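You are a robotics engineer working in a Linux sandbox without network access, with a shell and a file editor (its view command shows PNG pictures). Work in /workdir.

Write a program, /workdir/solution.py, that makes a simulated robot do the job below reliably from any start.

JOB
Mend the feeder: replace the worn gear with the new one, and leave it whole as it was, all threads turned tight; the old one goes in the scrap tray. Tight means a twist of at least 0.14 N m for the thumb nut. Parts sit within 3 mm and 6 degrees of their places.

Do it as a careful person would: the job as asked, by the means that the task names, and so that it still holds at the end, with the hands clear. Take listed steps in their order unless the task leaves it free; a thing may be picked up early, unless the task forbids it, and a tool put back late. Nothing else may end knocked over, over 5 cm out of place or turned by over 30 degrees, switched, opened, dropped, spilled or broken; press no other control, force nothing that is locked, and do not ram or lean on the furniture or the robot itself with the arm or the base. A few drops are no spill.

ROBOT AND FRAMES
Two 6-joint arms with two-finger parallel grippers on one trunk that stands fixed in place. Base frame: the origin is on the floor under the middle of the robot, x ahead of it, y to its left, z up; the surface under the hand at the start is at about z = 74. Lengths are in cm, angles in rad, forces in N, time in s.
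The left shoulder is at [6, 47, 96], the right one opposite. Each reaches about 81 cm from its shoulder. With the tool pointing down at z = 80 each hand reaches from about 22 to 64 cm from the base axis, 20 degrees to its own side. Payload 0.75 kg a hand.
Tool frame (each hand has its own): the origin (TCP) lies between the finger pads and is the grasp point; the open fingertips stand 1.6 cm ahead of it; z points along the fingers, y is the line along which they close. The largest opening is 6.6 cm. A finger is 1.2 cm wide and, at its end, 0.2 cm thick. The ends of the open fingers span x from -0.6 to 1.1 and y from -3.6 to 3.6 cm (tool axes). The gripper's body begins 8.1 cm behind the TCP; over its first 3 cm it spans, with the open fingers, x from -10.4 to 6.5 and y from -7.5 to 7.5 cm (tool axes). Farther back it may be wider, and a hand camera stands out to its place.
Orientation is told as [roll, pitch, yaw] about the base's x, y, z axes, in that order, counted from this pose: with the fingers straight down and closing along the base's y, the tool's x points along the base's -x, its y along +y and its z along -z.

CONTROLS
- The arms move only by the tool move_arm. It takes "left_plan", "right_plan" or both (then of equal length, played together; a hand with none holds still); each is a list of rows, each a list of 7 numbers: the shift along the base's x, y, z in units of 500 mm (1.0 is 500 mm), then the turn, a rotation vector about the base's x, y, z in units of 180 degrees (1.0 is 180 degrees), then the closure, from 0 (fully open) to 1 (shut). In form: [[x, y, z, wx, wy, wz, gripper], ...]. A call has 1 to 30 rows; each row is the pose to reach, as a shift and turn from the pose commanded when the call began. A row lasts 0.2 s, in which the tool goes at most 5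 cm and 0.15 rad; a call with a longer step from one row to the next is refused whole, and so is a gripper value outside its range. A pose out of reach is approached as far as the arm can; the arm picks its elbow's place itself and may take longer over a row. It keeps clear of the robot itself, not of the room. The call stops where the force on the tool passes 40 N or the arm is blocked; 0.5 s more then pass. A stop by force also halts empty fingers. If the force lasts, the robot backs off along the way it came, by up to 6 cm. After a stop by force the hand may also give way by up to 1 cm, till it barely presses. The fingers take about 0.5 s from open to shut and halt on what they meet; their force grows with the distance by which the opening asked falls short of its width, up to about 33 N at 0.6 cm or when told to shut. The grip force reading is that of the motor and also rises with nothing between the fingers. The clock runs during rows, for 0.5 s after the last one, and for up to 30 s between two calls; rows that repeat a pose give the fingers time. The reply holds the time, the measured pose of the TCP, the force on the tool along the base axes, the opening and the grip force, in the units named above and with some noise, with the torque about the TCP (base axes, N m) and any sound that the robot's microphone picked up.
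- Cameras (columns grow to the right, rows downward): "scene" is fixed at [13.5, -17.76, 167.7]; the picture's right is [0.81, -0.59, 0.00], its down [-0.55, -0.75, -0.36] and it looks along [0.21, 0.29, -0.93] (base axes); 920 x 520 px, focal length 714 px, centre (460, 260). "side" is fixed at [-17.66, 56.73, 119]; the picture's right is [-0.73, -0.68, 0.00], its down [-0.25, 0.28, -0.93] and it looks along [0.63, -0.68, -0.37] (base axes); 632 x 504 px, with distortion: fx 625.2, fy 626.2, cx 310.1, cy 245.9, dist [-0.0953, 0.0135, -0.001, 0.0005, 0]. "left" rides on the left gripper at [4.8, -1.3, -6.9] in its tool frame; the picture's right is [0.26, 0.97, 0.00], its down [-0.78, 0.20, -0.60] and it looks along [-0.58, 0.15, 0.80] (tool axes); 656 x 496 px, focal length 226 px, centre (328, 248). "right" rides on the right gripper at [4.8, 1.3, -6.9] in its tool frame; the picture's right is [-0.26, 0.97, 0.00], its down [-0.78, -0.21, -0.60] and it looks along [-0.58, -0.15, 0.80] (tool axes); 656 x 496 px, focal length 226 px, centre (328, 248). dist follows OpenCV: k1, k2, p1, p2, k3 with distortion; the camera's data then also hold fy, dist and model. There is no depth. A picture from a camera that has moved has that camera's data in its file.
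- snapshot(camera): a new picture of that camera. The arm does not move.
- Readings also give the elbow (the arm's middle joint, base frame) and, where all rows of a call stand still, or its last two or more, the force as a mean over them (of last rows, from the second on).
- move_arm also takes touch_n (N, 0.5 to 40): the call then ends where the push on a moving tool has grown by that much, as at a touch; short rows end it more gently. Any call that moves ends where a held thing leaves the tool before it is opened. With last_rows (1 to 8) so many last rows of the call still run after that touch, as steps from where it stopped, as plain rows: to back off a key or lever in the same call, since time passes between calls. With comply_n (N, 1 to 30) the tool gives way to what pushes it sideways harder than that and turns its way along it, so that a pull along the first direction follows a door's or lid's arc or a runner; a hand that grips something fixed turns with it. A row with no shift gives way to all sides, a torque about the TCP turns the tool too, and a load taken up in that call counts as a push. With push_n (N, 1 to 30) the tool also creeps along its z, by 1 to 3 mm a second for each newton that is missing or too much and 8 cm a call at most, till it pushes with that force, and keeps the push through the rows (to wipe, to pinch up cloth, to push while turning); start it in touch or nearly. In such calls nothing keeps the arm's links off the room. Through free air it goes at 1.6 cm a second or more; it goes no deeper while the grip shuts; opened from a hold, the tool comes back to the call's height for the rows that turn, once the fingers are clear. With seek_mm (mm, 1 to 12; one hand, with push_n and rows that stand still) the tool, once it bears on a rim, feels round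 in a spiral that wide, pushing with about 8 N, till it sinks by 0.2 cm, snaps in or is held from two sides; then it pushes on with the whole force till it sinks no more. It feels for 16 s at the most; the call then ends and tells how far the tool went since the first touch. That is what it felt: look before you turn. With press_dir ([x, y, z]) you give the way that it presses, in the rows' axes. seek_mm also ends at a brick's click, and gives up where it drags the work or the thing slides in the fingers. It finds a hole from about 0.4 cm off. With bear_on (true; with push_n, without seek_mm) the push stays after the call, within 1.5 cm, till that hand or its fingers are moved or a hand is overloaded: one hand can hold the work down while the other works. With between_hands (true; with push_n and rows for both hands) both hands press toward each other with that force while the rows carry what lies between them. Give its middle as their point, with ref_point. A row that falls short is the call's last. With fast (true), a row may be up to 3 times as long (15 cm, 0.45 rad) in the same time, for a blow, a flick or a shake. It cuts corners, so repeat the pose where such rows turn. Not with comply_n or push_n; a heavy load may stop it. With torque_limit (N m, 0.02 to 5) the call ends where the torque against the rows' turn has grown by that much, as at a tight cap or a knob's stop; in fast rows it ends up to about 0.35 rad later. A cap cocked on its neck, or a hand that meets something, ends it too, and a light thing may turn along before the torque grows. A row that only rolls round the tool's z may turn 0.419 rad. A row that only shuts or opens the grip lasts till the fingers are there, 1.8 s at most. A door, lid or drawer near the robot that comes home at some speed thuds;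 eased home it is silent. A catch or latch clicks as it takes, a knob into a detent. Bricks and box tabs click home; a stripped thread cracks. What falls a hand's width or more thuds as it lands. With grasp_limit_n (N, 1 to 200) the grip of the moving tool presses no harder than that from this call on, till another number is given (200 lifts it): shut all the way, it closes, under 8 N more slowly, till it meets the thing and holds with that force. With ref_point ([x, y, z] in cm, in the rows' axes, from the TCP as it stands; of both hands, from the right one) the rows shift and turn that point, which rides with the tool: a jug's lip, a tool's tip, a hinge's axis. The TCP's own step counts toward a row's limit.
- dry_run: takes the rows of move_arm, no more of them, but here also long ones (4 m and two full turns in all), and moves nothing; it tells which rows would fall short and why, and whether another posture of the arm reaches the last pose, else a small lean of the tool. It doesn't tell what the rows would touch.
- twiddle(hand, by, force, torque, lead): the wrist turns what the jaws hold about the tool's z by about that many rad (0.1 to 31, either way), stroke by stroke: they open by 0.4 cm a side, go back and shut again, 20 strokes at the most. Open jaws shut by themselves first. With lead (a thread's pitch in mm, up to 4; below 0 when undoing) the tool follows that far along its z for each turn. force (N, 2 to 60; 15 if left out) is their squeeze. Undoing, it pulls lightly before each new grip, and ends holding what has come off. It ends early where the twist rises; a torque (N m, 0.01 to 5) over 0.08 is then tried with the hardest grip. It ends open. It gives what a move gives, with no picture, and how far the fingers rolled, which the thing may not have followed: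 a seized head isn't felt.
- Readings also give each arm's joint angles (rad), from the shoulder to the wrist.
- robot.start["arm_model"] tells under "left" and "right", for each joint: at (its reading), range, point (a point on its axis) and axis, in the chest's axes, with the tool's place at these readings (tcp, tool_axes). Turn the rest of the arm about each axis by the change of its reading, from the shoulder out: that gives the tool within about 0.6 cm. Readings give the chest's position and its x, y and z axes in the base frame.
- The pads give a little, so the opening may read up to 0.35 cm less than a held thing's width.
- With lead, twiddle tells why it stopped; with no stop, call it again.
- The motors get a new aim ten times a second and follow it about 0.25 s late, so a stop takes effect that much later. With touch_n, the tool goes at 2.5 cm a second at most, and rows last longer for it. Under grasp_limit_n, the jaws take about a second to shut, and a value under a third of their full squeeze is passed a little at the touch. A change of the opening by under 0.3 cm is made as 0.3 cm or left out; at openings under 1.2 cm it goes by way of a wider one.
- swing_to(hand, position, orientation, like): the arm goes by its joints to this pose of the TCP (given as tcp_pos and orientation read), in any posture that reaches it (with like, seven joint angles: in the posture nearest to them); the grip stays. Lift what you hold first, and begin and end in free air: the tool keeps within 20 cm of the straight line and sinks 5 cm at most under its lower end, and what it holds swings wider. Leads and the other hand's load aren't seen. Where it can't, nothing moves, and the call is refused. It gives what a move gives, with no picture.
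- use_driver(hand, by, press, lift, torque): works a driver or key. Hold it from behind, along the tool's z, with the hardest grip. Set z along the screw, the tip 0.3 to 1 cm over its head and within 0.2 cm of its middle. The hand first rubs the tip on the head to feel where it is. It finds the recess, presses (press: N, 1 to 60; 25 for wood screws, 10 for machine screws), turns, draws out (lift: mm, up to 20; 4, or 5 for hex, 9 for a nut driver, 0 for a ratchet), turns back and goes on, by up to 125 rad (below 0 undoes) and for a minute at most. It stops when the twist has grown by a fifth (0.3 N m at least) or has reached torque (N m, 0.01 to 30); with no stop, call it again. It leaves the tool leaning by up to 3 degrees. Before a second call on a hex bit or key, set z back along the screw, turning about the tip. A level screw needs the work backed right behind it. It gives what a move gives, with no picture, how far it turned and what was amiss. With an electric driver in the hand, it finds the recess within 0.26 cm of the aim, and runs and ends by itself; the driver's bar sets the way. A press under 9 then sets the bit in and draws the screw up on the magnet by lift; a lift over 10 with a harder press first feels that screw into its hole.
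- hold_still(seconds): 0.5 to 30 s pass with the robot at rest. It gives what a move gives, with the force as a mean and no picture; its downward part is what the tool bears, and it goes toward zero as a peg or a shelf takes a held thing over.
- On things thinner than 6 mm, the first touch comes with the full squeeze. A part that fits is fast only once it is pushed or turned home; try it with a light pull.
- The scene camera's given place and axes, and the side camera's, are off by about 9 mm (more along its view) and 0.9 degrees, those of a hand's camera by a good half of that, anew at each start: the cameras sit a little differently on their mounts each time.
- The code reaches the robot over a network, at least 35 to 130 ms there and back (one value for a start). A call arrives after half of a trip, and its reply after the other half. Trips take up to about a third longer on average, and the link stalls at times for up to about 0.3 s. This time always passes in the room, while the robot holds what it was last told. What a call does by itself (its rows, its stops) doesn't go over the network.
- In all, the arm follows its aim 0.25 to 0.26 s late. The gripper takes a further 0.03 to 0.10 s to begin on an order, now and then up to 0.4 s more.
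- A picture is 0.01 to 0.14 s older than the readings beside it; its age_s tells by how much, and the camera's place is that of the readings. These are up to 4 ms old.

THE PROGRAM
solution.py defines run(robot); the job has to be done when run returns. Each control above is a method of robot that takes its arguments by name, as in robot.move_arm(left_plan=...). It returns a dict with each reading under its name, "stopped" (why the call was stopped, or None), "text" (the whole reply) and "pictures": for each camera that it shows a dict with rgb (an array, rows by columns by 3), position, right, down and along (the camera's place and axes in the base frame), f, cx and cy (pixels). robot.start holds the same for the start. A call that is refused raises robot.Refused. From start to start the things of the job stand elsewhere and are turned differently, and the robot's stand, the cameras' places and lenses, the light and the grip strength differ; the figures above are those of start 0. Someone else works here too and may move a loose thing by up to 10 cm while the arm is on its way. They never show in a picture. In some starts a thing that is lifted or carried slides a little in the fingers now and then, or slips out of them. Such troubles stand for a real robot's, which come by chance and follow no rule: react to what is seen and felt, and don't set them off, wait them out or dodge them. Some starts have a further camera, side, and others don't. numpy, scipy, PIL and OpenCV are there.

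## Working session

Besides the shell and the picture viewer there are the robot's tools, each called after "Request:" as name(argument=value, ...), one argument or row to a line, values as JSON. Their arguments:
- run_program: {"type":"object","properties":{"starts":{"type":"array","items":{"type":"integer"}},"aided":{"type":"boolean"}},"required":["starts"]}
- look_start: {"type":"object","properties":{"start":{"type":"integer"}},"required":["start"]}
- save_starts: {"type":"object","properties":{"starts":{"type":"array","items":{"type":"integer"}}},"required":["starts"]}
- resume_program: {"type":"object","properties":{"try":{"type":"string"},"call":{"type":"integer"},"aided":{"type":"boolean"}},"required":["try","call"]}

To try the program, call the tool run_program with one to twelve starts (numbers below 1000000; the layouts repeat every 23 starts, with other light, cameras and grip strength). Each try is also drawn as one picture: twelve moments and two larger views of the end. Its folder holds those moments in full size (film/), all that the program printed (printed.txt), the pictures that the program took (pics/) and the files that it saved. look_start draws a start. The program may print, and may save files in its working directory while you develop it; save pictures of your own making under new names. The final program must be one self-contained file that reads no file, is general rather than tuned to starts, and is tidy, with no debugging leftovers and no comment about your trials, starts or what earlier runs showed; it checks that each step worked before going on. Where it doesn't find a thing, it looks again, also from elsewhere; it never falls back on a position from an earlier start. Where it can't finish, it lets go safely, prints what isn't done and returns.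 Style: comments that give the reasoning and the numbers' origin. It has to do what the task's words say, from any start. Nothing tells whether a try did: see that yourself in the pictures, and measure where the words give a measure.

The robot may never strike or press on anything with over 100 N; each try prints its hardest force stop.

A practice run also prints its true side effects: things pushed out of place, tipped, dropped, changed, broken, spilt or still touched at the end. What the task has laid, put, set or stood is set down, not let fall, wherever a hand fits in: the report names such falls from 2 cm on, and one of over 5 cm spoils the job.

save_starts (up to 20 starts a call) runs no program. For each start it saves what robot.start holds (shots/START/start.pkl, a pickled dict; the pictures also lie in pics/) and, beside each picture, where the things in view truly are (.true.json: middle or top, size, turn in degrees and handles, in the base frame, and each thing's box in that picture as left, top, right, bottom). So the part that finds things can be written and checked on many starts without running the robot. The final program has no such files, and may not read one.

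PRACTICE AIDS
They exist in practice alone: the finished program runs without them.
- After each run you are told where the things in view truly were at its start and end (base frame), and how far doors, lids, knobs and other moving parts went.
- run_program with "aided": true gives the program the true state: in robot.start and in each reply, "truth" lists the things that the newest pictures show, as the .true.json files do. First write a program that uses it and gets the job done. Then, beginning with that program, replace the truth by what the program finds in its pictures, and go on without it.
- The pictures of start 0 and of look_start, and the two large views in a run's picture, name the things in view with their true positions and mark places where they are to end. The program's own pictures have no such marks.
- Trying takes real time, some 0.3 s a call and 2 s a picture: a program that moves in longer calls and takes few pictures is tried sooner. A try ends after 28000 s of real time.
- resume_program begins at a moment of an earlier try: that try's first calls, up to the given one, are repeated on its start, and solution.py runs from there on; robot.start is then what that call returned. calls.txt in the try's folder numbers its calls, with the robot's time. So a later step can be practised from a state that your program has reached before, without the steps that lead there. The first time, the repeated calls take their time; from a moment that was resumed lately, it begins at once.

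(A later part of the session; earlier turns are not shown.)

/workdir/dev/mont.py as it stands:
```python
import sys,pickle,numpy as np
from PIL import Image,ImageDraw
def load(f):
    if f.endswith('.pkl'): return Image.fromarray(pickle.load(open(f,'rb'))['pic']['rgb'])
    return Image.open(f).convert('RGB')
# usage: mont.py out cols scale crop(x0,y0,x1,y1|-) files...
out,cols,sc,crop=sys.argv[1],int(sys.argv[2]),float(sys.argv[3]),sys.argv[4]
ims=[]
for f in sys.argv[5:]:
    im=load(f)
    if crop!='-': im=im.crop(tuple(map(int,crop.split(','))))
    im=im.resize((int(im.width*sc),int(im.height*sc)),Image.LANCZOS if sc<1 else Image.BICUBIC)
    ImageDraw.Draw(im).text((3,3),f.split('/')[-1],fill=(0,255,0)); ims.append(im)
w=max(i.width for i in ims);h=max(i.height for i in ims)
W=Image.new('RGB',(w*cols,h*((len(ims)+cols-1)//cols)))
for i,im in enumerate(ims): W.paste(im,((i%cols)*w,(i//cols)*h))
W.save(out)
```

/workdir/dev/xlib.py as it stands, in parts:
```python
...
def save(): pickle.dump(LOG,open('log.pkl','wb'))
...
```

Request:
run_program(
  starts=[0,2,7,13],
  aided=true,
)

```text
start 0: the program ran to its end; ended at 51 s after 52 calls; force stops 0; side effects: none; picture: runs/004_start0/film.png
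truly, at the start (base frame, cm): new gear middle [28.9, 13.4, 75.4], turned -53.0 degrees; feeder cover middle [41.0, 5.0, 81.6], turned -90.0 degrees; thumb nut middle [41.0, 1.7, 82.7], turned -90.0 degrees; feed wheel middle [41.0, 5.0, 83.2], turned -90.0 degrees; worn gear middle [41.0, 5.0, 80.0], turned -90.0 degrees; scrap tray top [41.4, -10.9, 74.4], turned -109.0 degrees; scrap tray middle [41.4, -10.9, 75.1], turned -109.0 degrees; spares dish middle [28.9, 13.4, 74.6], turned -53.0 degrees; feeder leaflet middle [62.1, 1.6, 87.3], turned -91.0 degrees; blue fuse middle [37.5, 35.2, 75.8], turned -90.0 degrees; terminal block middle [43.0, 35.2, 75.8], turned -90.0 degrees
truly, at the end (base frame, cm): new gear middle [28.9, 13.4, 75.4], turned -53.0 degrees; feeder cover middle [41.0, 5.0, 81.6], turned -90.0 degrees; thumb nut middle [41.0, 1.7, 82.7], turned -90.0 degrees; feed wheel middle [41.0, 5.0, 83.2], turned -90.0 degrees; worn gear middle [41.0, 5.0, 80.0], turned -90.0 degrees; scrap tray top [41.4, -10.9, 74.4], turned -109.0 degrees; spares dish middle [28.9, 13.4, 74.6], turned -53.0 degrees; scrap tray middle [41.4, -10.9, 75.1], turned -109.0 degrees; feeder leaflet middle [62.1, 1.6, 87.3], turned -91.0 degrees; terminal block middle [43.0, 35.2, 75.8], turned -90.0 degrees; module stand middle [43.0, 38.0, 74.7], turned -90.0 degrees; memory card middle [48.5, 38.0, 76.2], turned -90.0 degrees; terminal block middle [43.0, 40.8, 75.8], turned -90.0 degrees
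g0             t=6.0 p=[26.86, 4.98, 91.69] o=[0.0, -0.002, -0.002] F=[-1.6, 4.6, 0.9] T=[-0.13, 0.03, 0.0] w=6.59 gf=0.1 stop=None
g0.25          t=7.7 p=[26.85, 4.98, 91.68] o=[0.002, -0.002, -0.002] F=[0.1, 0.7, 1.5] T=[0.06, 0.04, -0.06] w=5.0 gf=0.0 stop=None
g0.5           t=9.3 p=[26.84, 4.98, 91.66] o=[0.002, -0.002, -0.002] F=[-0.4, 1.4, 1.1] T=[0.1, 0.05, -0.09] w=3.3 gf=0.0 stop=None
g0.75          t=10.9 p=[26.83, 4.98, 91.65] o=[0.002, -0.002, -0.003] F=[-0.3, 1.3, 2.3] T=[0.11, 0.0, -0.07] w=1.6 gf=0.0 stop=None
g0.9           t=12.5 p=[26.81, 4.99, 91.64] o=[0.002, -0.002, -0.003] F=[0.1, 1.6, 2.1] T=[0.11, 0.05, -0.05] w=0.6 gf=0.1 stop=None
g1.0           t=14.1 p=[26.81, 4.98, 91.63] o=[0.002, -0.002, -0.003] F=[-0.8, 1.9, 0.5] T=[-0.06, -0.02, -0.07] w=0.0 gf=25.5 stop=None
r0             t=20.7 p=[41.01, 4.99, 87.96] o=[-0.005, 0.004, -1.572] F=[7.9, -9.1, -1.5] T=[-0.14, -0.05, 0.06] w=6.59 gf=0.1 stop=None
[0.876, 0.777, 0.0, 0.972, 0.002, 1.4, -0.698]
r1             t=22.2 p=[41.15, 5.51, 88.06] o=[0.017, 0.021, -1.053] F=[-1.9, 2.8, -3.7] T=[-0.04, 0.03, -0.08] w=6.59 gf=0.0 stop=None
[0.876, 0.773, 0.0, 0.974, -0.021, 1.412, -0.175]
r2             t=23.8 p=[41.39, 5.42, 88.58] o=[0.045, -0.005, -0.523] F=[0.7, 0.3, -0.7] T=[-0.08, -0.07, -0.08] w=6.59 gf=0.2 stop=None
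[0.881, 0.773, 0.0, 0.958, -0.045, 1.422, 0.365]
r3             t=25.4 p=[41.4, 5.52, 88.78] o=[0.052, -0.037, 0.0] F=[-2.1, 1.9, -0.3] T=[0.04, 0.09, -0.08] w=6.59 gf=0.1 stop=None
[0.887, 0.773, 0.0, 0.951, -0.061, 1.436, 0.895]
r4             t=26.9 p=[41.35, 5.56, 88.85] o=[0.033, -0.073, 0.52] F=[-2.5, 3.7, 0.7] T=[0.01, 0.04, -0.08] w=6.59 gf=0.0 stop=None
[0.892, 0.773, 0.0, 0.949, -0.077, 1.44, 1.424]
r5             t=28.5 p=[41.46, 5.39, 89.12] o=[-0.019, -0.091, 1.046] F=[-2.8, 4.2, 0.8] T=[-0.01, -0.03, -0.11] w=6.59 gf=0.1 stop=None
[0.899, 0.777, 0.0, 0.935, -0.091, 1.445, 1.955]
r6             t=29.9 p=[41.41, 5.36, 89.15] o=[-0.066, -0.077, 1.567] F=[-1.7, 3.0, -0.1] T=[0.0, -0.04, -0.1] w=6.59 gf=0.0 stop=None
[0.902, 0.777, 0.0, 0.934, -0.099, 1.449, 2.478]

start 2: the program ran to its end; ended at 55 s after 52 calls; force stops 0; side effects: none; picture: runs/004_start2/film.png
truly, at the start (base frame, cm): new gear middle [33.4, 24.8, 75.4], turned -58.0 degrees; feeder cover middle [41.0, 15.0, 81.6], turned -90.0 degrees; thumb nut middle [41.0, 11.7, 82.7], turned -90.0 degrees; feed wheel middle [41.0, 15.0, 83.2], turned -90.0 degrees; worn gear middle [41.0, 15.0, 80.0], turned -90.0 degrees; scrap tray top [34.8, 4.7, 74.4], turned -79.0 degrees; scrap tray middle [34.8, 4.7, 75.1], turned -79.0 degrees; blue fuse middle [37.5, 45.2, 75.8], turned -90.0 degrees; terminal block middle [43.0, 45.2, 75.8], turned -90.0 degrees; red fuse middle [37.5, 50.8, 75.8], turned -90.0 degrees; memory card middle [48.5, 48.0, 76.2], turned -90.0 degrees; terminal block middle [43.0, 50.8, 75.8], turned -90.0 degrees; module stand middle [43.0, 48.0, 74.7], turned -90.0 degrees; spares dish middle [33.4, 24.8, 74.6], turned -58.0 degrees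; feeder leaflet middle [65.9, 22.3, 87.3], turned -90.0 degrees
truly, at the end (base frame, cm): new gear middle [33.4, 24.8, 75.4], turned -58.0 degrees; feeder cover middle [41.0, 15.0, 81.6], turned -90.0 degrees; thumb nut middle [41.0, 11.7, 82.7], turned -90.0 degrees; feed wheel middle [41.0, 15.0, 83.2], turned -90.0 degrees; worn gear middle [41.0, 15.0, 80.0], turned -90.0 degrees; scrap tray top [34.8, 4.7, 74.4], turned -79.0 degrees; scrap tray middle [34.8, 4.7, 75.1], turned -79.0 degrees; spares dish middle [33.4, 24.8, 74.6], turned -58.0 degrees; feeder leaflet middle [65.9, 22.3, 87.3], turned -90.0 degrees; blue fuse middle [37.5, 45.2, 75.8], turned -90.0 degrees; terminal block middle [43.0, 45.2, 75.8], turned -90.0 degrees; module stand middle [43.0, 48.0, 74.7], turned -90.0 degrees; memory card middle [48.5, 48.0, 76.2], turned -90.0 degrees; red fuse middle [37.5, 50.8, 75.8], turned -90.0 degrees; terminal block middle [43.0, 50.8, 75.8], turned -90.0 degrees
g0             t=7.7 p=[26.74, 15.16, 91.69] o=[0.007, 0.0, 0.002] F=[-4.0, 4.7, 0.3] T=[0.07, -0.05, -0.01] w=6.59 gf=0.0 stop=None
g0.25          t=9.4 p=[26.69, 15.08, 91.63] o=[0.009, 0.007, 0.0] F=[-4.5, 4.3, -1.3] T=[-0.02, -0.09, 0.05] w=4.99 gf=0.1 stop=None
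g0.5           t=11.2 p=[26.78, 15.0, 91.65] o=[0.003, 0.004, -0.002] F=[-0.8, 0.6, -0.4] T=[0.1, 0.0, 0.03] w=3.3 gf=0.1 stop=None
g0.75          t=12.9 p=[26.78, 15.02, 91.66] o=[0.005, 0.006, -0.002] F=[-2.0, 3.7, -0.1] T=[-0.09, -0.02, 0.08] w=1.6 gf=0.1 stop=None
g0.9           t=14.6 p=[26.79, 15.01, 91.67] o=[0.005, 0.004, -0.002] F=[-1.6, 3.7, 0.0] T=[-0.03, 0.03, 0.08] w=0.61 gf=0.1 stop=None
g1.0           t=16.3 p=[26.81, 15.0, 91.67] o=[0.005, 0.004, -0.002] F=[-2.1, 3.1, -0.7] T=[-0.03, 0.05, 0.08] w=0.0 gf=26.7 stop=None
r0             t=23.9 p=[41.02, 15.12, 87.72] o=[-0.004, 0.005, -1.571] F=[7.7, -5.9, -0.8] T=[0.01, 0.1, -0.05] w=6.58 gf=0.0 stop=None
[0.74, 0.51, 0.0, 1.459, -0.003, 1.18, -0.831]
r1             t=25.4 p=[41.1, 15.45, 87.75] o=[0.012, 0.017, -1.049] F=[2.9, -2.7, -2.0] T=[0.01, 0.09, -0.04] w=6.58 gf=0.1 stop=None
[0.74, 0.508, 0.0, 1.461, -0.019, 1.187, -0.304]
r2             t=27.0 p=[41.16, 15.41, 88.02] o=[0.038, 0.007, -0.527] F=[1.7, -0.4, -2.4] T=[0.0, 0.09, -0.03] w=6.58 gf=0.1 stop=None
[0.747, 0.508, 0.0, 1.45, -0.038, 1.199, 0.232]
r3             t=28.6 p=[41.15, 15.53, 88.12] o=[0.052, -0.021, 0.0] F=[-3.2, 3.4, -0.9] T=[-0.1, -0.03, -0.08] w=6.58 gf=0.0 stop=None
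[0.752, 0.508, 0.0, 1.449, -0.056, 1.206, 0.771]
r4             t=30.1 p=[41.14, 15.44, 88.33] o=[0.042, -0.061, 0.52] F=[-2.1, 3.6, -1.1] T=[-0.02, 0.04, -0.01] w=6.58 gf=0.1 stop=None
[0.761, 0.508, 0.0, 1.442, -0.073, 1.218, 1.309]
r5             t=31.7 p=[41.16, 15.42, 88.49] o=[0.003, -0.087, 1.04] F=[-5.8, 6.5, 0.0] T=[-0.07, -0.07, -0.05] w=6.58 gf=0.1 stop=None
[0.766, 0.508, 0.0, 1.436, -0.087, 1.223, 1.838]
r6             t=33.2 p=[41.14, 15.47, 88.58] o=[-0.045, -0.089, 1.567] F=[-6.1, 6.5, 0.0] T=[-0.12, -0.06, -0.08] w=6.58 gf=0.0 stop=None
[0.771, 0.508, 0.0, 1.433, -0.101, 1.232, 2.372]

start 7: the program ran to its end; ended at 55 s after 52 calls; force stops 0; side effects: none; picture: runs/004_start7/film.png
truly, at the start (base frame, cm): new gear middle [36.7, 10.0, 75.4], turned -57.0 degrees; feeder cover middle [46.0, -5.0, 81.6], turned -90.0 degrees; thumb nut middle [46.0, -8.3, 82.7], turned -90.0 degrees; feed wheel middle [46.0, -5.0, 83.2], turned -90.0 degrees; worn gear middle [46.0, -5.0, 80.0], turned -90.0 degrees; scrap tray top [41.6, -19.6, 74.4], turned 142.0 degrees; spares dish middle [36.7, 10.0, 74.6], turned -57.0 degrees; blue fuse middle [42.5, 25.2, 75.8], turned -90.0 degrees; scrap tray middle [41.6, -19.6, 75.1], turned 142.0 degrees; terminal block middle [48.0, 25.2, 75.8], turned -90.0 degrees; module stand middle [48.0, 28.0, 74.7], turned -90.0 degrees; terminal block middle [48.0, 30.8, 75.8], turned -90.0 degrees; memory card middle [53.5, 28.0, 76.2], turned -90.0 degrees; feeder leaflet middle [66.2, -10.9, 87.3], turned -92.0 degrees
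truly, at the end (base frame, cm): new gear middle [36.7, 10.0, 75.4], turned -57.0 degrees; feeder cover middle [46.0, -5.0, 81.6], turned -90.0 degrees; thumb nut middle [46.0, -8.3, 82.7], turned -90.0 degrees; feed wheel middle [46.0, -5.0, 83.2], turned -90.0 degrees; worn gear middle [46.0, -5.0, 80.0], turned -90.0 degrees; scrap tray top [41.6, -19.6, 74.4], turned 142.0 degrees; scrap tray middle [41.6, -19.6, 75.1], turned 142.0 degrees; spares dish middle [36.7, 10.0, 74.6], turned -57.0 degrees; feeder leaflet middle [66.2, -10.9, 87.3], turned -92.0 degrees; red fuse middle [42.5, 30.8, 75.8], turned -90.0 degrees; blue fuse middle [42.5, 25.2, 75.8], turned -90.0 degrees; terminal block middle [48.0, 30.8, 75.8], turned -90.0 degrees; terminal block middle [48.0, 25.2, 75.8], turned -90.0 degrees; module stand middle [48.0, 28.0, 74.7], turned -90.0 degrees; fan bridge middle [32.0, 49.0, 74.7], turned -87.0 degrees; memory card middle [53.5, 28.0, 76.2], turned -90.0 degrees
g0             t=6.3 p=[32.19, -4.95, 91.94] o=[0.004, -0.007, -0.005] F=[-5.2, -8.6, 0.0] T=[0.05, -0.06, 0.11] w=6.61 gf=0.0 stop=None
g0.25          t=8.1 p=[32.16, -4.89, 91.94] o=[0.005, -0.005, -0.005] F=[-4.7, -6.4, -0.8] T=[-0.02, -0.04, 0.05] w=5.02 gf=0.1 stop=None
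g0.5           t=10.0 p=[32.13, -4.93, 91.92] o=[0.002, -0.004, -0.005] F=[-4.9, -8.2, -1.0] T=[0.11, -0.04, 0.09] w=3.31 gf=0.2 stop=None
g0.75          t=11.8 p=[32.2, -4.86, 91.93] o=[0.004, -0.007, -0.004] F=[-2.6, -5.2, 0.0] T=[-0.03, 0.09, 0.09] w=1.6 gf=0.1 stop=None
g0.9           t=13.6 p=[32.17, -4.79, 91.91] o=[0.007, -0.005, -0.005] F=[-0.7, -2.6, 0.2] T=[-0.11, 0.01, 0.04] w=0.61 gf=0.1 stop=None
g1.0           t=15.2 p=[32.11, -4.88, 91.91] o=[0.002, -0.002, -0.005] F=[-5.0, -8.7, -1.9] T=[0.12, -0.02, 0.06] w=0.0 gf=25.7 stop=None
r0             t=22.5 p=[46.04, -5.06, 87.68] o=[-0.005, -0.007, -1.576] F=[13.2, 15.0, 0.0] T=[-0.08, -0.01, -0.05] w=6.57 gf=0.1 stop=None
[0.81, 0.976, 0.0, 0.604, 0.0, 1.573, 2.384]
r1             t=24.1 p=[45.77, -5.0, 88.08] o=[-0.019, 0.017, -1.058] F=[-6.6, -5.8, -2.0] T=[0.04, -0.06, -0.08] w=6.57 gf=0.0 stop=None
[0.805, 0.969, 0.0, 0.604, 0.023, 1.583, 1.862]
r2             t=25.7 p=[45.92, -4.93, 89.02] o=[0.007, 0.044, -0.537] F=[-12.1, -12.4, -0.9] T=[0.05, -0.08, -0.13] w=6.57 gf=0.1 stop=None
[0.798, 0.967, 0.0, 0.576, 0.044, 1.602, 1.335]
r3             t=27.3 p=[45.99, -4.88, 89.0] o=[0.035, 0.043, -0.016] F=[1.0, 1.1, 1.1] T=[-0.1, 0.03, -0.13] w=6.57 gf=0.0 stop=None
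[0.792, 0.976, 0.0, 0.56, 0.058, 1.611, 0.808]
r4             t=28.9 p=[45.94, -4.88, 88.96] o=[0.061, 0.03, 0.511] F=[-12.8, -13.3, -2.3] T=[0.06, -0.09, -0.11] w=6.57 gf=0.1 stop=None
[0.789, 0.986, 0.0, 0.543, 0.068, 1.627, 0.281]
r5             t=30.5 p=[45.91, -4.92, 88.96] o=[0.08, 0.0, 1.035] F=[-12.6, -11.7, -2.0] T=[0.07, -0.07, -0.09] w=6.57 gf=0.0 stop=None
[0.785, 0.995, 0.0, 0.524, 0.079, 1.644, -0.246]
r6             t=32.1 p=[45.85, -4.85, 88.99] o=[0.082, -0.047, 1.553] F=[-7.2, -5.3, -0.1] T=[-0.07, -0.01, -0.11] w=6.57 gf=0.1 stop=None
[0.782, 1.005, 0.0, 0.504, 0.091, 1.656, -0.768]

start 13: the program ran to its end; ended at 50 s after 52 calls; force stops 0; side effects: none; picture: runs/004_start13/film.png
truly, at the start (base frame, cm): new gear middle [28.9, 1.9, 75.4], turned -96.0 degrees; feeder cover middle [41.0, -5.0, 81.6], turned -90.0 degrees; thumb nut middle [41.0, -8.3, 82.7], turned -90.0 degrees; feed wheel middle [41.0, -5.0, 83.2], turned -90.0 degrees; worn gear middle [41.0, -5.0, 80.0], turned -90.0 degrees; scrap tray top [41.9, 7.6, 74.4], turned -66.0 degrees; scrap tray middle [41.9, 7.6, 75.1], turned -66.0 degrees; spares dish middle [28.9, 1.9, 74.6], turned -96.0 degrees; blue fuse middle [37.5, 25.2, 75.8], turned -90.0 degrees; terminal block middle [43.0, 25.2, 75.8], turned -90.0 degrees; red fuse middle [37.5, 30.8, 75.8], turned -90.0 degrees; module stand middle [43.0, 28.0, 74.7], turned -90.0 degrees; memory card middle [48.5, 28.0, 76.2], turned -90.0 degrees; terminal block middle [43.0, 30.8, 75.8], turned -90.0 degrees; feeder leaflet middle [65.1, -8.6, 87.3], turned -90.0 degrees
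truly, at the end (base frame, cm): new gear middle [28.9, 1.9, 75.4], turned -96.0 degrees; feeder cover middle [41.0, -5.0, 81.6], turned -90.0 degrees; thumb nut middle [41.0, -8.3, 82.7], turned -90.0 degrees; feed wheel middle [41.0, -5.0, 83.2], turned -90.0 degrees; worn gear middle [41.0, -5.0, 80.0], turned -90.0 degrees; scrap tray top [41.9, 7.6, 74.4], turned -66.0 degrees; spares dish middle [28.9, 1.9, 74.6], turned -96.0 degrees; scrap tray middle [41.9, 7.6, 75.1], turned -66.0 degrees; red fuse middle [37.5, 30.8, 75.8], turned -90.0 degrees; blue fuse middle [37.5, 25.2, 75.8], turned -90.0 degrees; terminal block middle [43.0, 30.8, 75.8], turned -90.0 degrees; terminal block middle [43.0, 25.2, 75.8], turned -90.0 degrees; module stand middle [43.0, 28.0, 74.7], turned -90.0 degrees; feeder leaflet middle [65.1, -8.6, 87.3], turned -90.0 degrees; memory card middle [48.5, 28.0, 76.2], turned -90.0 degrees; fan bridge middle [27.0, 49.0, 74.7], turned -87.0 degrees
g0             t=6.4 p=[26.93, -4.73, 92.04] o=[0.0, -0.005, 0.002] F=[-4.2, -8.0, -0.1] T=[0.08, -0.03, -0.07] w=6.61 gf=0.0 stop=None
g0.25          t=7.8 p=[27.03, -4.66, 92.04] o=[0.003, -0.009, 0.002] F=[-2.6, -4.1, 1.0] T=[-0.05, 0.08, -0.03] w=5.01 gf=0.0 stop=None
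g0.5           t=9.4 p=[27.03, -4.69, 92.02] o=[0.002, -0.007, 0.002] F=[-3.4, -6.4, -0.7] T=[0.06, -0.06, -0.09] w=3.3 gf=0.0 stop=None
g0.75          t=10.8 p=[27.03, -4.71, 92.0] o=[0.0, -0.007, 0.002] F=[-3.1, -6.8, 0.1] T=[0.07, -0.04, -0.09] w=1.6 gf=0.0 stop=None
g0.9           t=12.2 p=[27.06, -4.63, 92.0] o=[0.004, -0.005, 0.002] F=[-2.0, -2.8, -0.6] T=[0.07, -0.03, -0.07] w=0.59 gf=0.0 stop=None
g1.0           t=13.6 p=[27.04, -4.68, 92.01] o=[0.002, -0.005, 0.002] F=[-2.6, -3.4, -1.1] T=[0.06, -0.08, -0.07] w=0.0 gf=26.2 stop=None
r0             t=20.2 p=[41.14, -4.92, 87.99] o=[-0.005, 0.002, -1.578] F=[6.5, 7.4, 0.2] T=[-0.08, 0.02, -0.09] w=6.61 gf=0.1 stop=None
[0.873, 0.778, 0.0, 0.967, 0.005, 1.396, 2.449]
r1             t=21.6 p=[41.01, -5.19, 87.82] o=[-0.019, 0.016, -1.056] F=[-4.0, -4.9, -2.1] T=[0.04, -0.09, -0.05] w=6.61 gf=0.1 stop=None
[0.866, 0.778, 0.0, 0.972, 0.023, 1.403, 1.918]
r2             t=23.0 p=[41.07, -5.1, 88.29] o=[-0.005, 0.042, -0.537] F=[-7.2, -7.4, -2.0] T=[0.02, -0.04, -0.11] w=6.61 gf=0.0 stop=None
[0.859, 0.778, 0.0, 0.958, 0.042, 1.417, 1.389]
r3             t=24.4 p=[40.98, -5.02, 88.3] o=[0.026, 0.052, -0.012] F=[-4.9, -3.8, -1.2] T=[-0.01, 0.03, -0.04] w=6.61 gf=0.1 stop=None
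[0.855, 0.778, 0.0, 0.958, 0.058, 1.419, 0.859]
r4             t=25.8 p=[41.12, -5.06, 88.52] o=[0.061, 0.037, 0.512] F=[-7.6, -8.7, 0.4] T=[0.0, 0.02, -0.08] w=6.61 gf=0.2 stop=None
[0.848, 0.78, 0.0, 0.946, 0.07, 1.431, 0.326]
r5             t=27.2 p=[41.08, -5.06, 88.49] o=[0.086, 0.002, 1.035] F=[-8.9, -8.1, -0.5] T=[0.05, -0.06, -0.08] w=6.61 gf=0.0 stop=None
[0.845, 0.784, 0.0, 0.944, 0.084, 1.435, -0.204]
r6             t=28.6 p=[41.14, -5.07, 88.48] o=[0.085, -0.045, 1.555] F=[-6.3, -4.5, 0.5] T=[-0.02, 0.09, -0.06] w=6.61 gf=0.0 stop=None
[0.84, 0.787, 0.0, 0.937, 0.094, 1.44, -0.731]
```

```bash
cd /workdir; python3 dev/mont.py v/m.png 3 1 - runs/004_start2/x_f{0,2,3,5}.pkl runs/004_start13/x_f{0,3}.pkl
```

```text
(no output)
```

View /workdir/v/m.png

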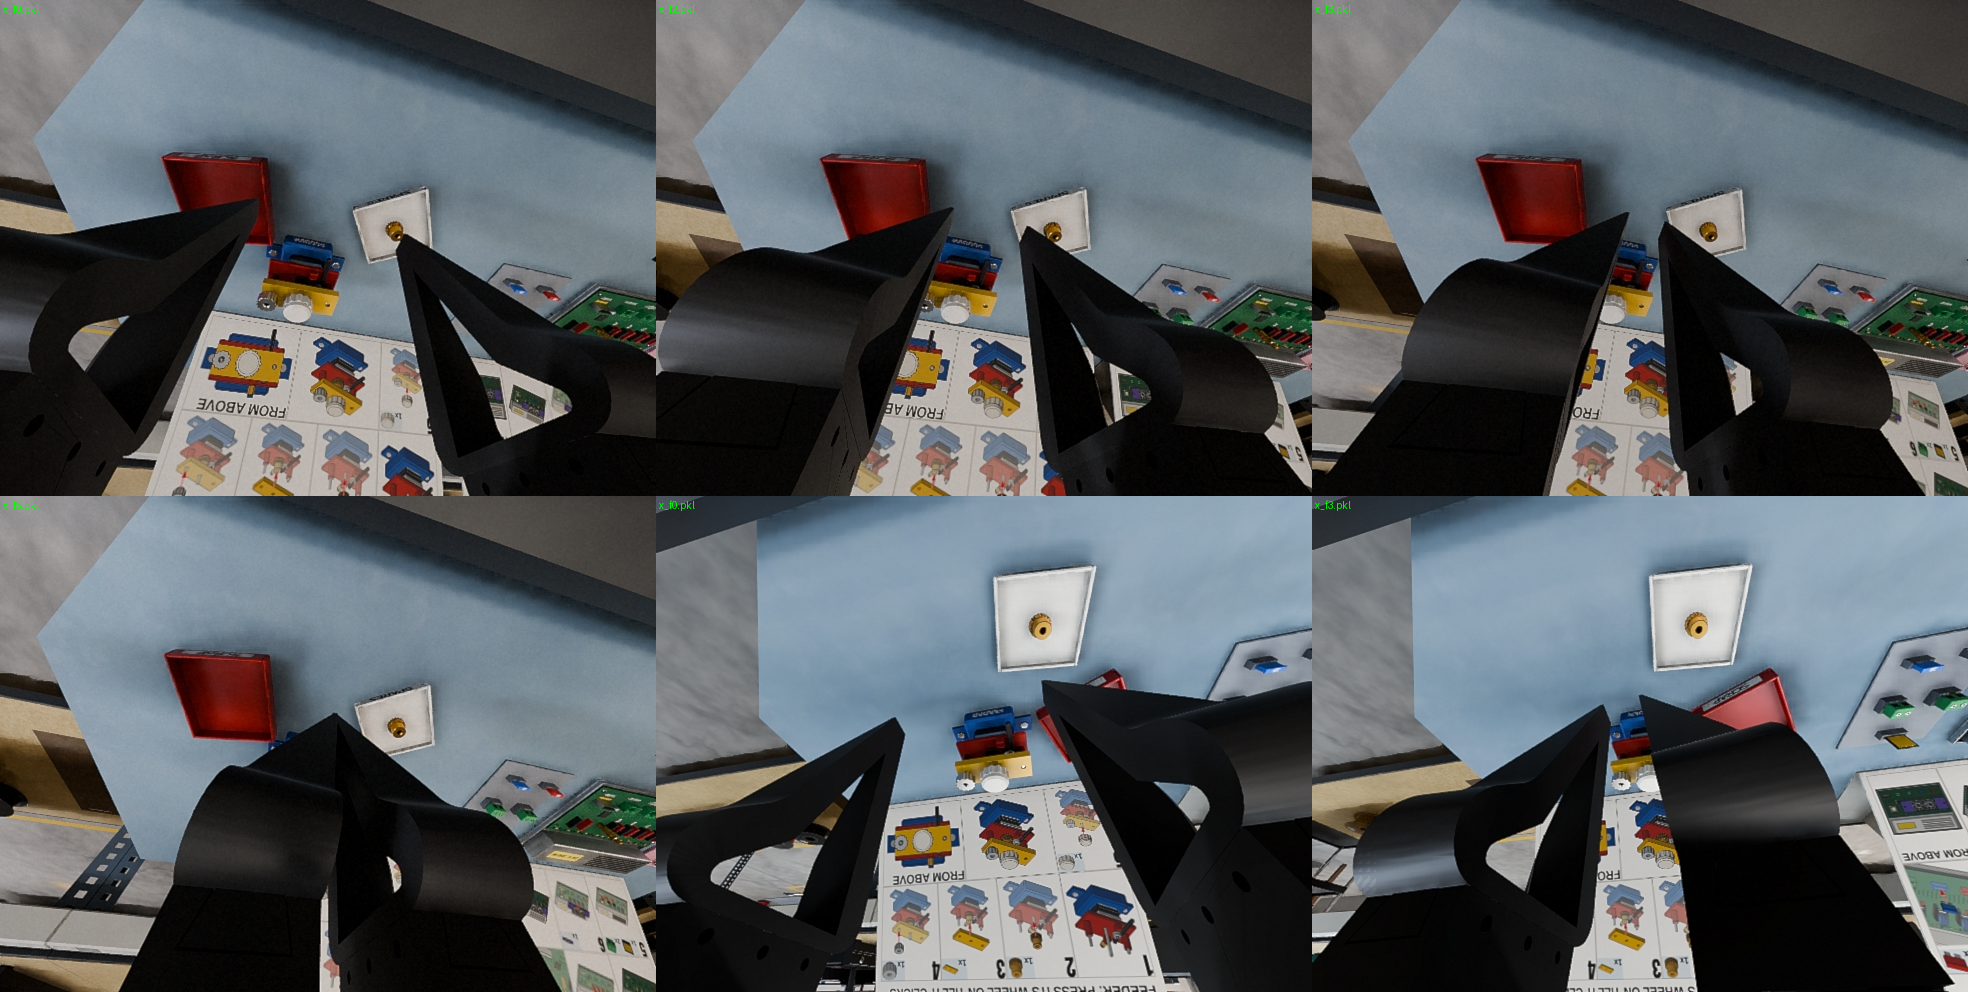

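```bash
cd /workdir; python3 - <<'E'
import pickle,numpy as np
from PIL import Image
def L(r,n):
    a=pickle.load(open(f'runs/{r}/x_{n}.pkl','rb'))['pic']['rgb']/255.
    return Image.fromarray((a**0.5*255).astype('u1'))
W=Image.new('RGB',(1760,1440))
for i,(r,n) in enumerate([('004_start0','f0'),('004_start0','f2'),('004_start0','f3'),('004_start0','f5'),('004_start13','f0'),('004_start13','f2')]):
    W.paste(L(r,n).crop((220,170,440,290)).resize((880,480),Image.BICUBIC),((i%2)*880,(i//2)*480))
W.save('v/m.png')
E
```

```text
(no output)
```

View /workdir/v/m.png

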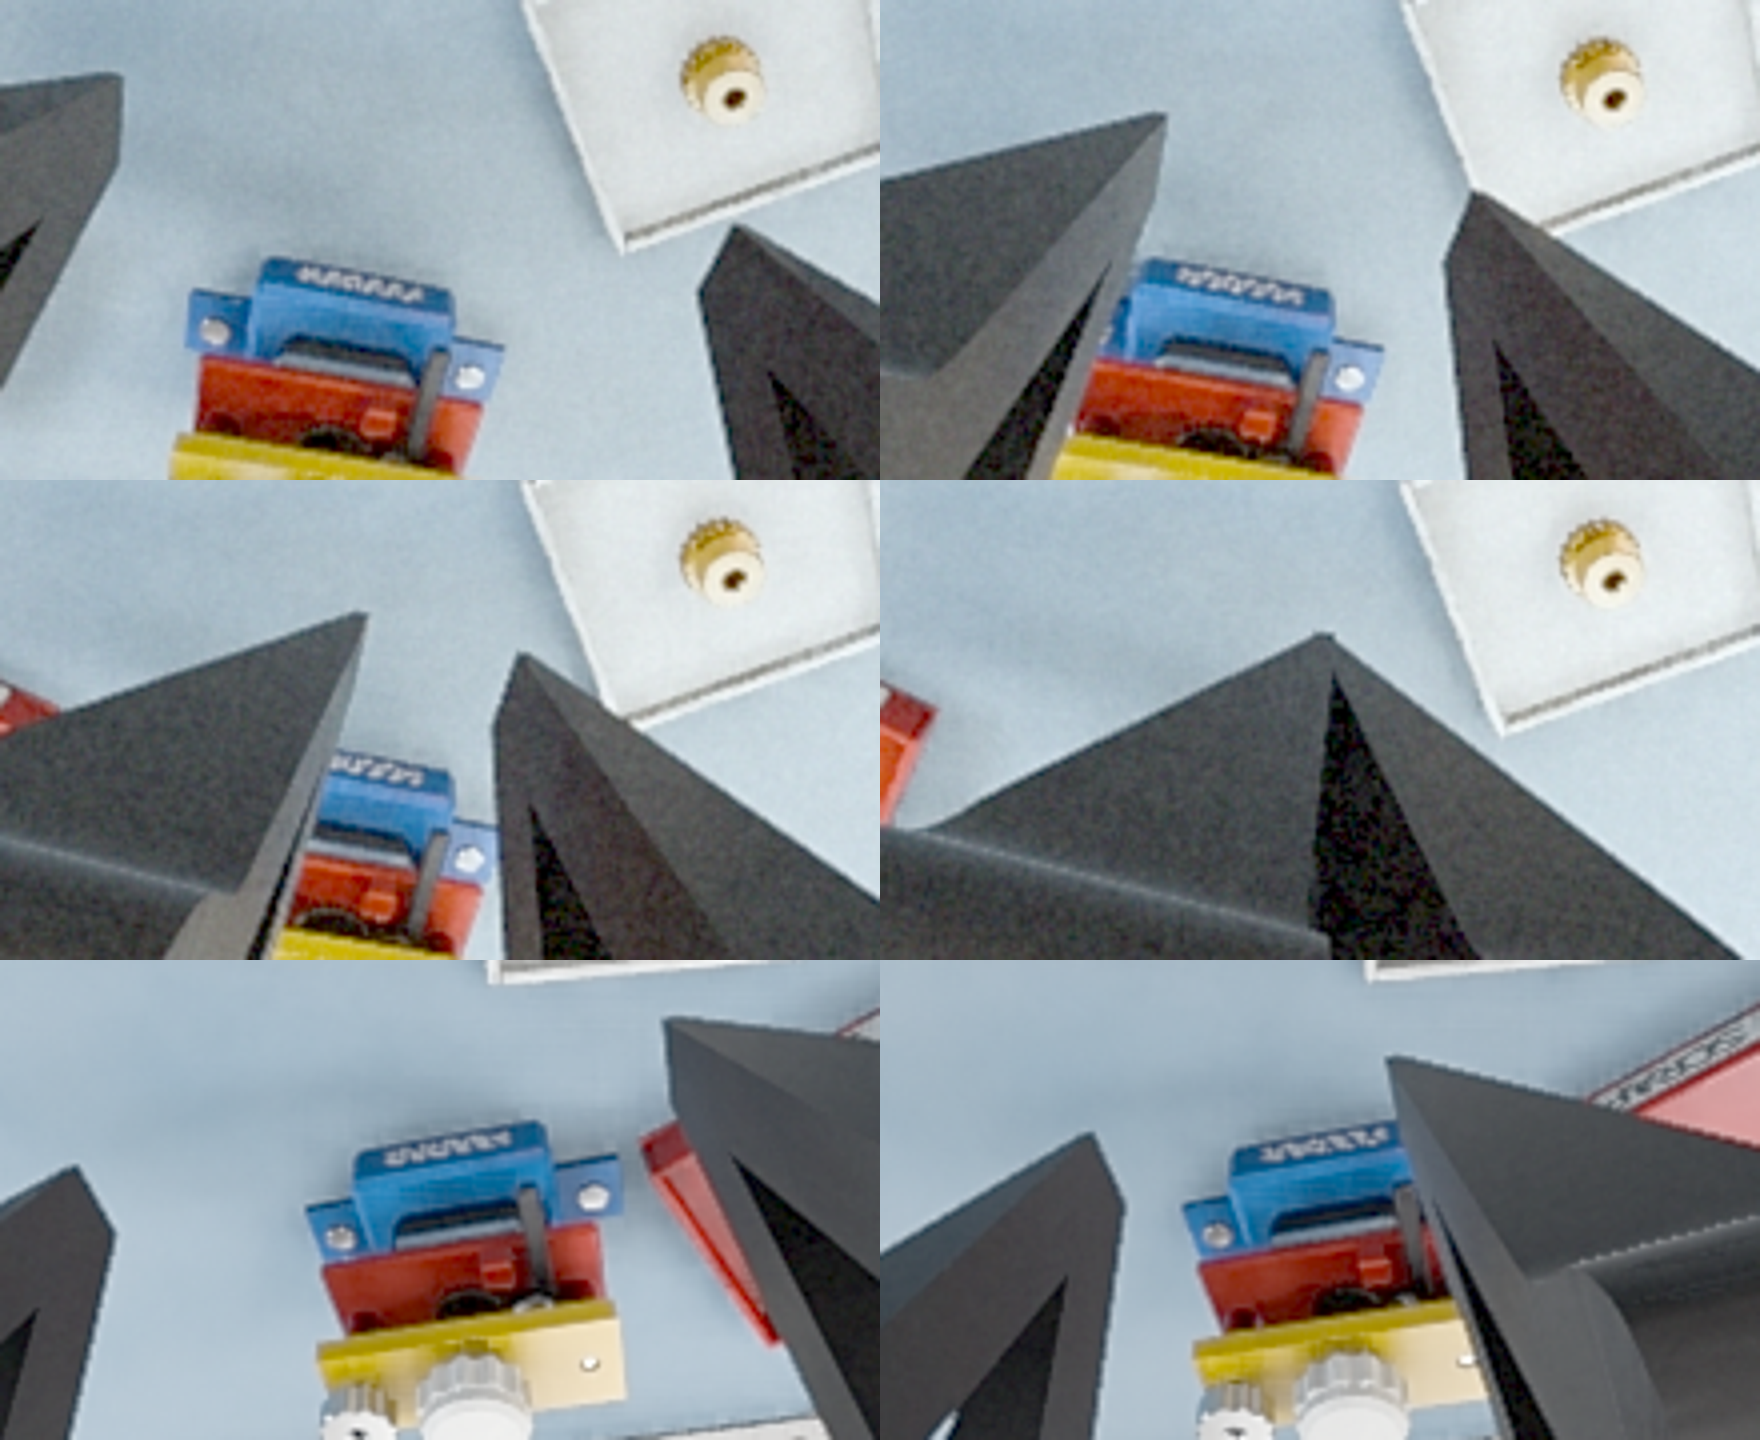

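```bash
cd /workdir; cat > dev/vis0.py <<'E'
import numpy as np, cv2, pickle
from scipy.spatial import ConvexHull
from scipy.spatial.transform import Rotation as Rot
from scipy.ndimage import map_coordinates
def box(x0,x1,y0,y1,z0,z1,c=0):
    if c<=0: return np.array([[x,y,z] for x in(x0,x1) for y in(y0,y1) for z in(z0,z1)],float)
    V=[]
    for x,sx in((x0,1),(x1,-1)):
        for y,sy in((y0,1),(y1,-1)):
            for z,sz in((z0,1),(z1,-1)):
                V+=[[x,y+sy*c,z+sz*c],[x+sx*c,y,z+sz*c],[x+sx*c,y+sy*c,z]]
    return np.array(V,float)
def lathe(x,y,prof,n=32):
    a=np.arange(n)*2*np.pi/n
    return np.concatenate([np.c_[x+r*np.cos(a),y+r*np.sin(a),np.full(n,z)] for r,z in prof])
class Cam:
    def __init__(s,pic):
        s.img=pic['rgb'].astype(np.float32); s.f=pic['f']; s.c=np.array([pic['cx']-.5,pic['cy']-.5])
        s.R=np.array([pic['right'],pic['down'],pic['along']]).T
        s.R=Rot.from_matrix(s.R).as_matrix(); s.t=np.array(pic['position'],float)
    def proj(s,P,R=None,t=None):
        R=s.R if R is None else R; t=s.t if t is None else t
        Q=(P-t)@R
        return s.c+s.f*Q[...,:2]/np.maximum(Q[...,2:],0.5)
    def ray(s,uv):
        d=np.concatenate([(uv-s.c)/s.f,np.ones(uv.shape[:-1]+(1,))],-1)
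        return d@s.R.T
def planes(V):
    E=ConvexHull(V).equations
    return E[np.unique(np.round(E,4),axis=0,return_index=True)[1]]
def hit(E,o,D):
    # entry parameter of rays o+tD, inf if missed
    num=-(E[:,:3]@o+E[:,3]); den=D@E[:,:3].T
    with np.errstate(divide='ignore',invalid='ignore'): t=num/den
    t0=np.where(den<0,t,-np.inf).max(1); t1=np.where(den>0,t,np.inf).min(1)
    return np.where((t0<t1)&(t0>0),t0,np.inf)
def samples(cam,solids,step=3.0,off=1.5):
    Es=[planes(V) for _,V in solids]
    out=[]
    for k,(m,V) in enumerate(solids):
        uv=cam.proj(V); h=cv2.convexHull(uv.astype(np.float32),returnPoints=False)[:,0]
        a,b=h,np.roll(h,-1); d=uv[b]-uv[a]; L=np.linalg.norm(d,axis=1); S=np.r_[0,np.cumsum(L)]
        s=np.arange(step/2,S[-1],step); e=np.searchsorted(S,s,side='right')-1; fr=(s-S[e])/L[e]
        n=np.c_[d[e,1],-d[e,0]]/L[e,None]
        p=uv[a[e]]+fr[:,None]*d[e]
        n*=np.sign(((p-uv.mean(0))*n).sum(1))[:,None]
        out.append((np.full(len(s),k),a[e],b[e],fr,p,n))
    k,a,b,fr,p,n=[np.concatenate(x) for x in zip(*out)]
    def first(uv):
        D=cam.ray(uv); T=np.array([hit(E,cam.t,D) for E in Es]); return np.where(np.isfinite(T.min(0)),T.argmin(0),-1)
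    i0=first(p-0.3*n); i1=first(p-off*n); o0=first(p+0.3*n); o1=first(p+off*n)
    mats=np.array([m for m,_ in solids]+['bg'])
    ok=(i0==k)&(i1==k)&(o0==o1)&(mats[o0]!=mats[k])
    H,W=cam.img.shape[:2]
    ok&=(p[:,0]>4)&(p[:,0]<W-5)&(p[:,1]>4)&(p[:,1]<H-5)
    return dict(k=k[ok],a=a[ok],b=b[ok],fr=fr[ok],p=p[ok],n=n[ok],mi=mats[k[ok]],mo=mats[o0[ok]])
def pts3(solids,S):
    offs=np.r_[0,np.cumsum([len(V) for _,V in solids])]; V=np.concatenate([V for _,V in solids])
    return V[offs[S['k']]+S['a']]*(1-S['fr'][:,None])+V[offs[S['k']]+S['b']]*S['fr'][:,None]
def profile(img,p,n,r,ds=0.5):
    s=np.arange(-r,r+1e-6,ds); tg=np.c_[-n[:,1],n[:,0]]
    acc=0
    for k in(-1,0,1):
        q=(p[:,None]+s[None,:,None]*n[:,None]+k*tg[:,None]).astype(np.float32)
        acc=acc+cv2.remap(img,q[...,0],q[...,1],cv2.INTER_CUBIC,borderMode=cv2.BORDER_REPLICATE)
    return s,acc/3
def find(cam,S,r):
    s,P=profile(cam.img,S['p'],S['n'],r+1.5)
    G=np.linalg.norm(P[:,3:]-P[:,:-3],axis=2); s=(s[3:]+s[:-3])/2
    pk=(G[:,1:-1]>=G[:,:-2])&(G[:,1:-1]>G[:,2:])
    sc=np.where(pk,np.minimum(G[:,1:-1],60)*np.exp(-0.5*(s[1:-1]/r)**2),0)
    j=sc.argmax(1)+1; i=np.arange(len(j))
    g0,g1,g2=G[i,j-1],G[i,j],G[i,j+1]
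    d=s[j]+0.5*0.5*(g0-g2)/np.minimum(g0-2*g1+g2,-1e-3)
    return d,np.where(sc.max(1)>10,g1,0)
def draw(cam,solids,crop,sc=4,S=None,d=None,gamma=0.7):
    x0,y0,x1,y1=crop
    im=cv2.resize(((np.clip(cam.img[y0:y1,x0:x1],0,255)/255)**gamma*255).astype('u1'),None,fx=sc,fy=sc,interpolation=cv2.INTER_CUBIC)
    S=S or samples(cam,solids,step=2.0)
    for i,p in enumerate(S['p']):
        q=(p-[x0,y0]+.5)*sc-.5; cv2.circle(im,(int(round(q[0])),int(round(q[1]))),1,(0,255,0),-1)
    return im
def load(f):
    d=pickle.load(open(f,'rb')); return Cam(d['pic']),d
E
cat > dev/t1.py <<'E'
import sys; sys.path.insert(0,'dev')
from vis0 import *
from PIL import Image
from scipy.optimize import least_squares
cam,d=load('runs/003_start0/x_a4.pkl'); cam.t-=[41,5,74]
# picks from the 4x zoom (rotated 180) of crop 210..410 x 160..360
def U(x,y): return np.array([410-x/4-.5,360-y/4-.5])
pk=[((-1.7,4.2,8),U(120,190)),((-1.7,4.2,7.2),U(124,249)),((-1.7,-4.2,8),U(738,292)),((-1.7,-4.2,7.2),U(727,343)),((1.7,4.2,8),U(190,138)),((0,3.3,8),U(216,168))]
P=np.array([p for p,_ in pk]); uv=np.array([u for _,u in pk])
def res(x): return np.r_[(cam.proj(P,Rot.from_rotvec(x[:3]).as_matrix()@cam.R,cam.t+x[3:])-uv).ravel(),x[:3]*10]
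r=least_squares(res,np.zeros(6)); print(np.degrees(r.x[:3]),r.x[3:],r.fun.round(1))
cam.R=Rot.from_rotvec(r.x[:3]).as_matrix()@cam.R; cam.t=cam.t+r.x[3:]
def at(u,ax,v):
    D=cam.ray(u); return (cam.t+D*(v-cam.t[ax])/D[ax]).round(2)
for n,u,ax,v in [('plate fl top',U(122,395),2,5),('plate fr top',U(666,500),2,5),('plate fr bot',U(664,528),1,-4.2),('plate back r',U(650,400),2,5),
  ('base fl bot',U(168,672),2,0),('base fr bot',U(520,750),2,0),('base fr top',U(530,685),0,-3),('tab l',U(88,575),2,0),('tab l back',U(135,493),2,0.3),('tab r',U(655,697),2,0),('screw l',U(157,525),2,.4),('screw r',U(603,620),2,.4),
  ('lever end',U(175,495),2,5.4),('post l',U(215,352),2,5),('post r',U(607,425),2,5),('motor fl',U(255,540),2,2),('motor fr',U(490,585),2,2),('block',U(283,425),2,5),('block',U(335,435),2,5),('idler',U(293,313),2,6.3)]:
    print(n,at(u,ax,v))
E
python3 dev/t1.py
```

```text
[-0.64210388 -1.42806929 -4.54702213] [-0.72360833  0.9836944  -0.53492112] [-0.3 -0.4  0.6  0.4 -1.2  0.6  1.3 -0.4 -0.2  0.3 -0.2 -0.5 -0.1 -0.2
 -0.8]
plate fl top [-2.04  4.1   5.  ]
plate fr top [-2.32 -4.02  5.  ]
plate fr bot [-2.14 -4.2   4.41]
plate back r [ 0.81 -4.25  5.  ]
base fl bot [-2.69  3.11  0.  ]
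base fr bot [-2.87 -3.03 -0.  ]
base fr top [-3.   -2.82  1.63]
tab l [-0.66  5.35  0.  ]
tab l back [1.81 5.25 0.3 ]
tab r [-1.03 -5.55  0.  ]
screw l [0.75 4.42 0.4 ]
screw r [ 0.37 -4.64  0.4 ]
lever end [-4.82  2.43  5.4 ]
post l [-0.14  3.16  5.  ]
post r [-0.36 -3.39  5.  ]
motor fl [-1.15  2.04  2.  ]
motor fr [-1.2  -2.11  2.  ]
block [-2.1  1.6  5. ]
block [-2.12  0.8   5.  ]
idler [-0.95  1.78  6.3 ]
```

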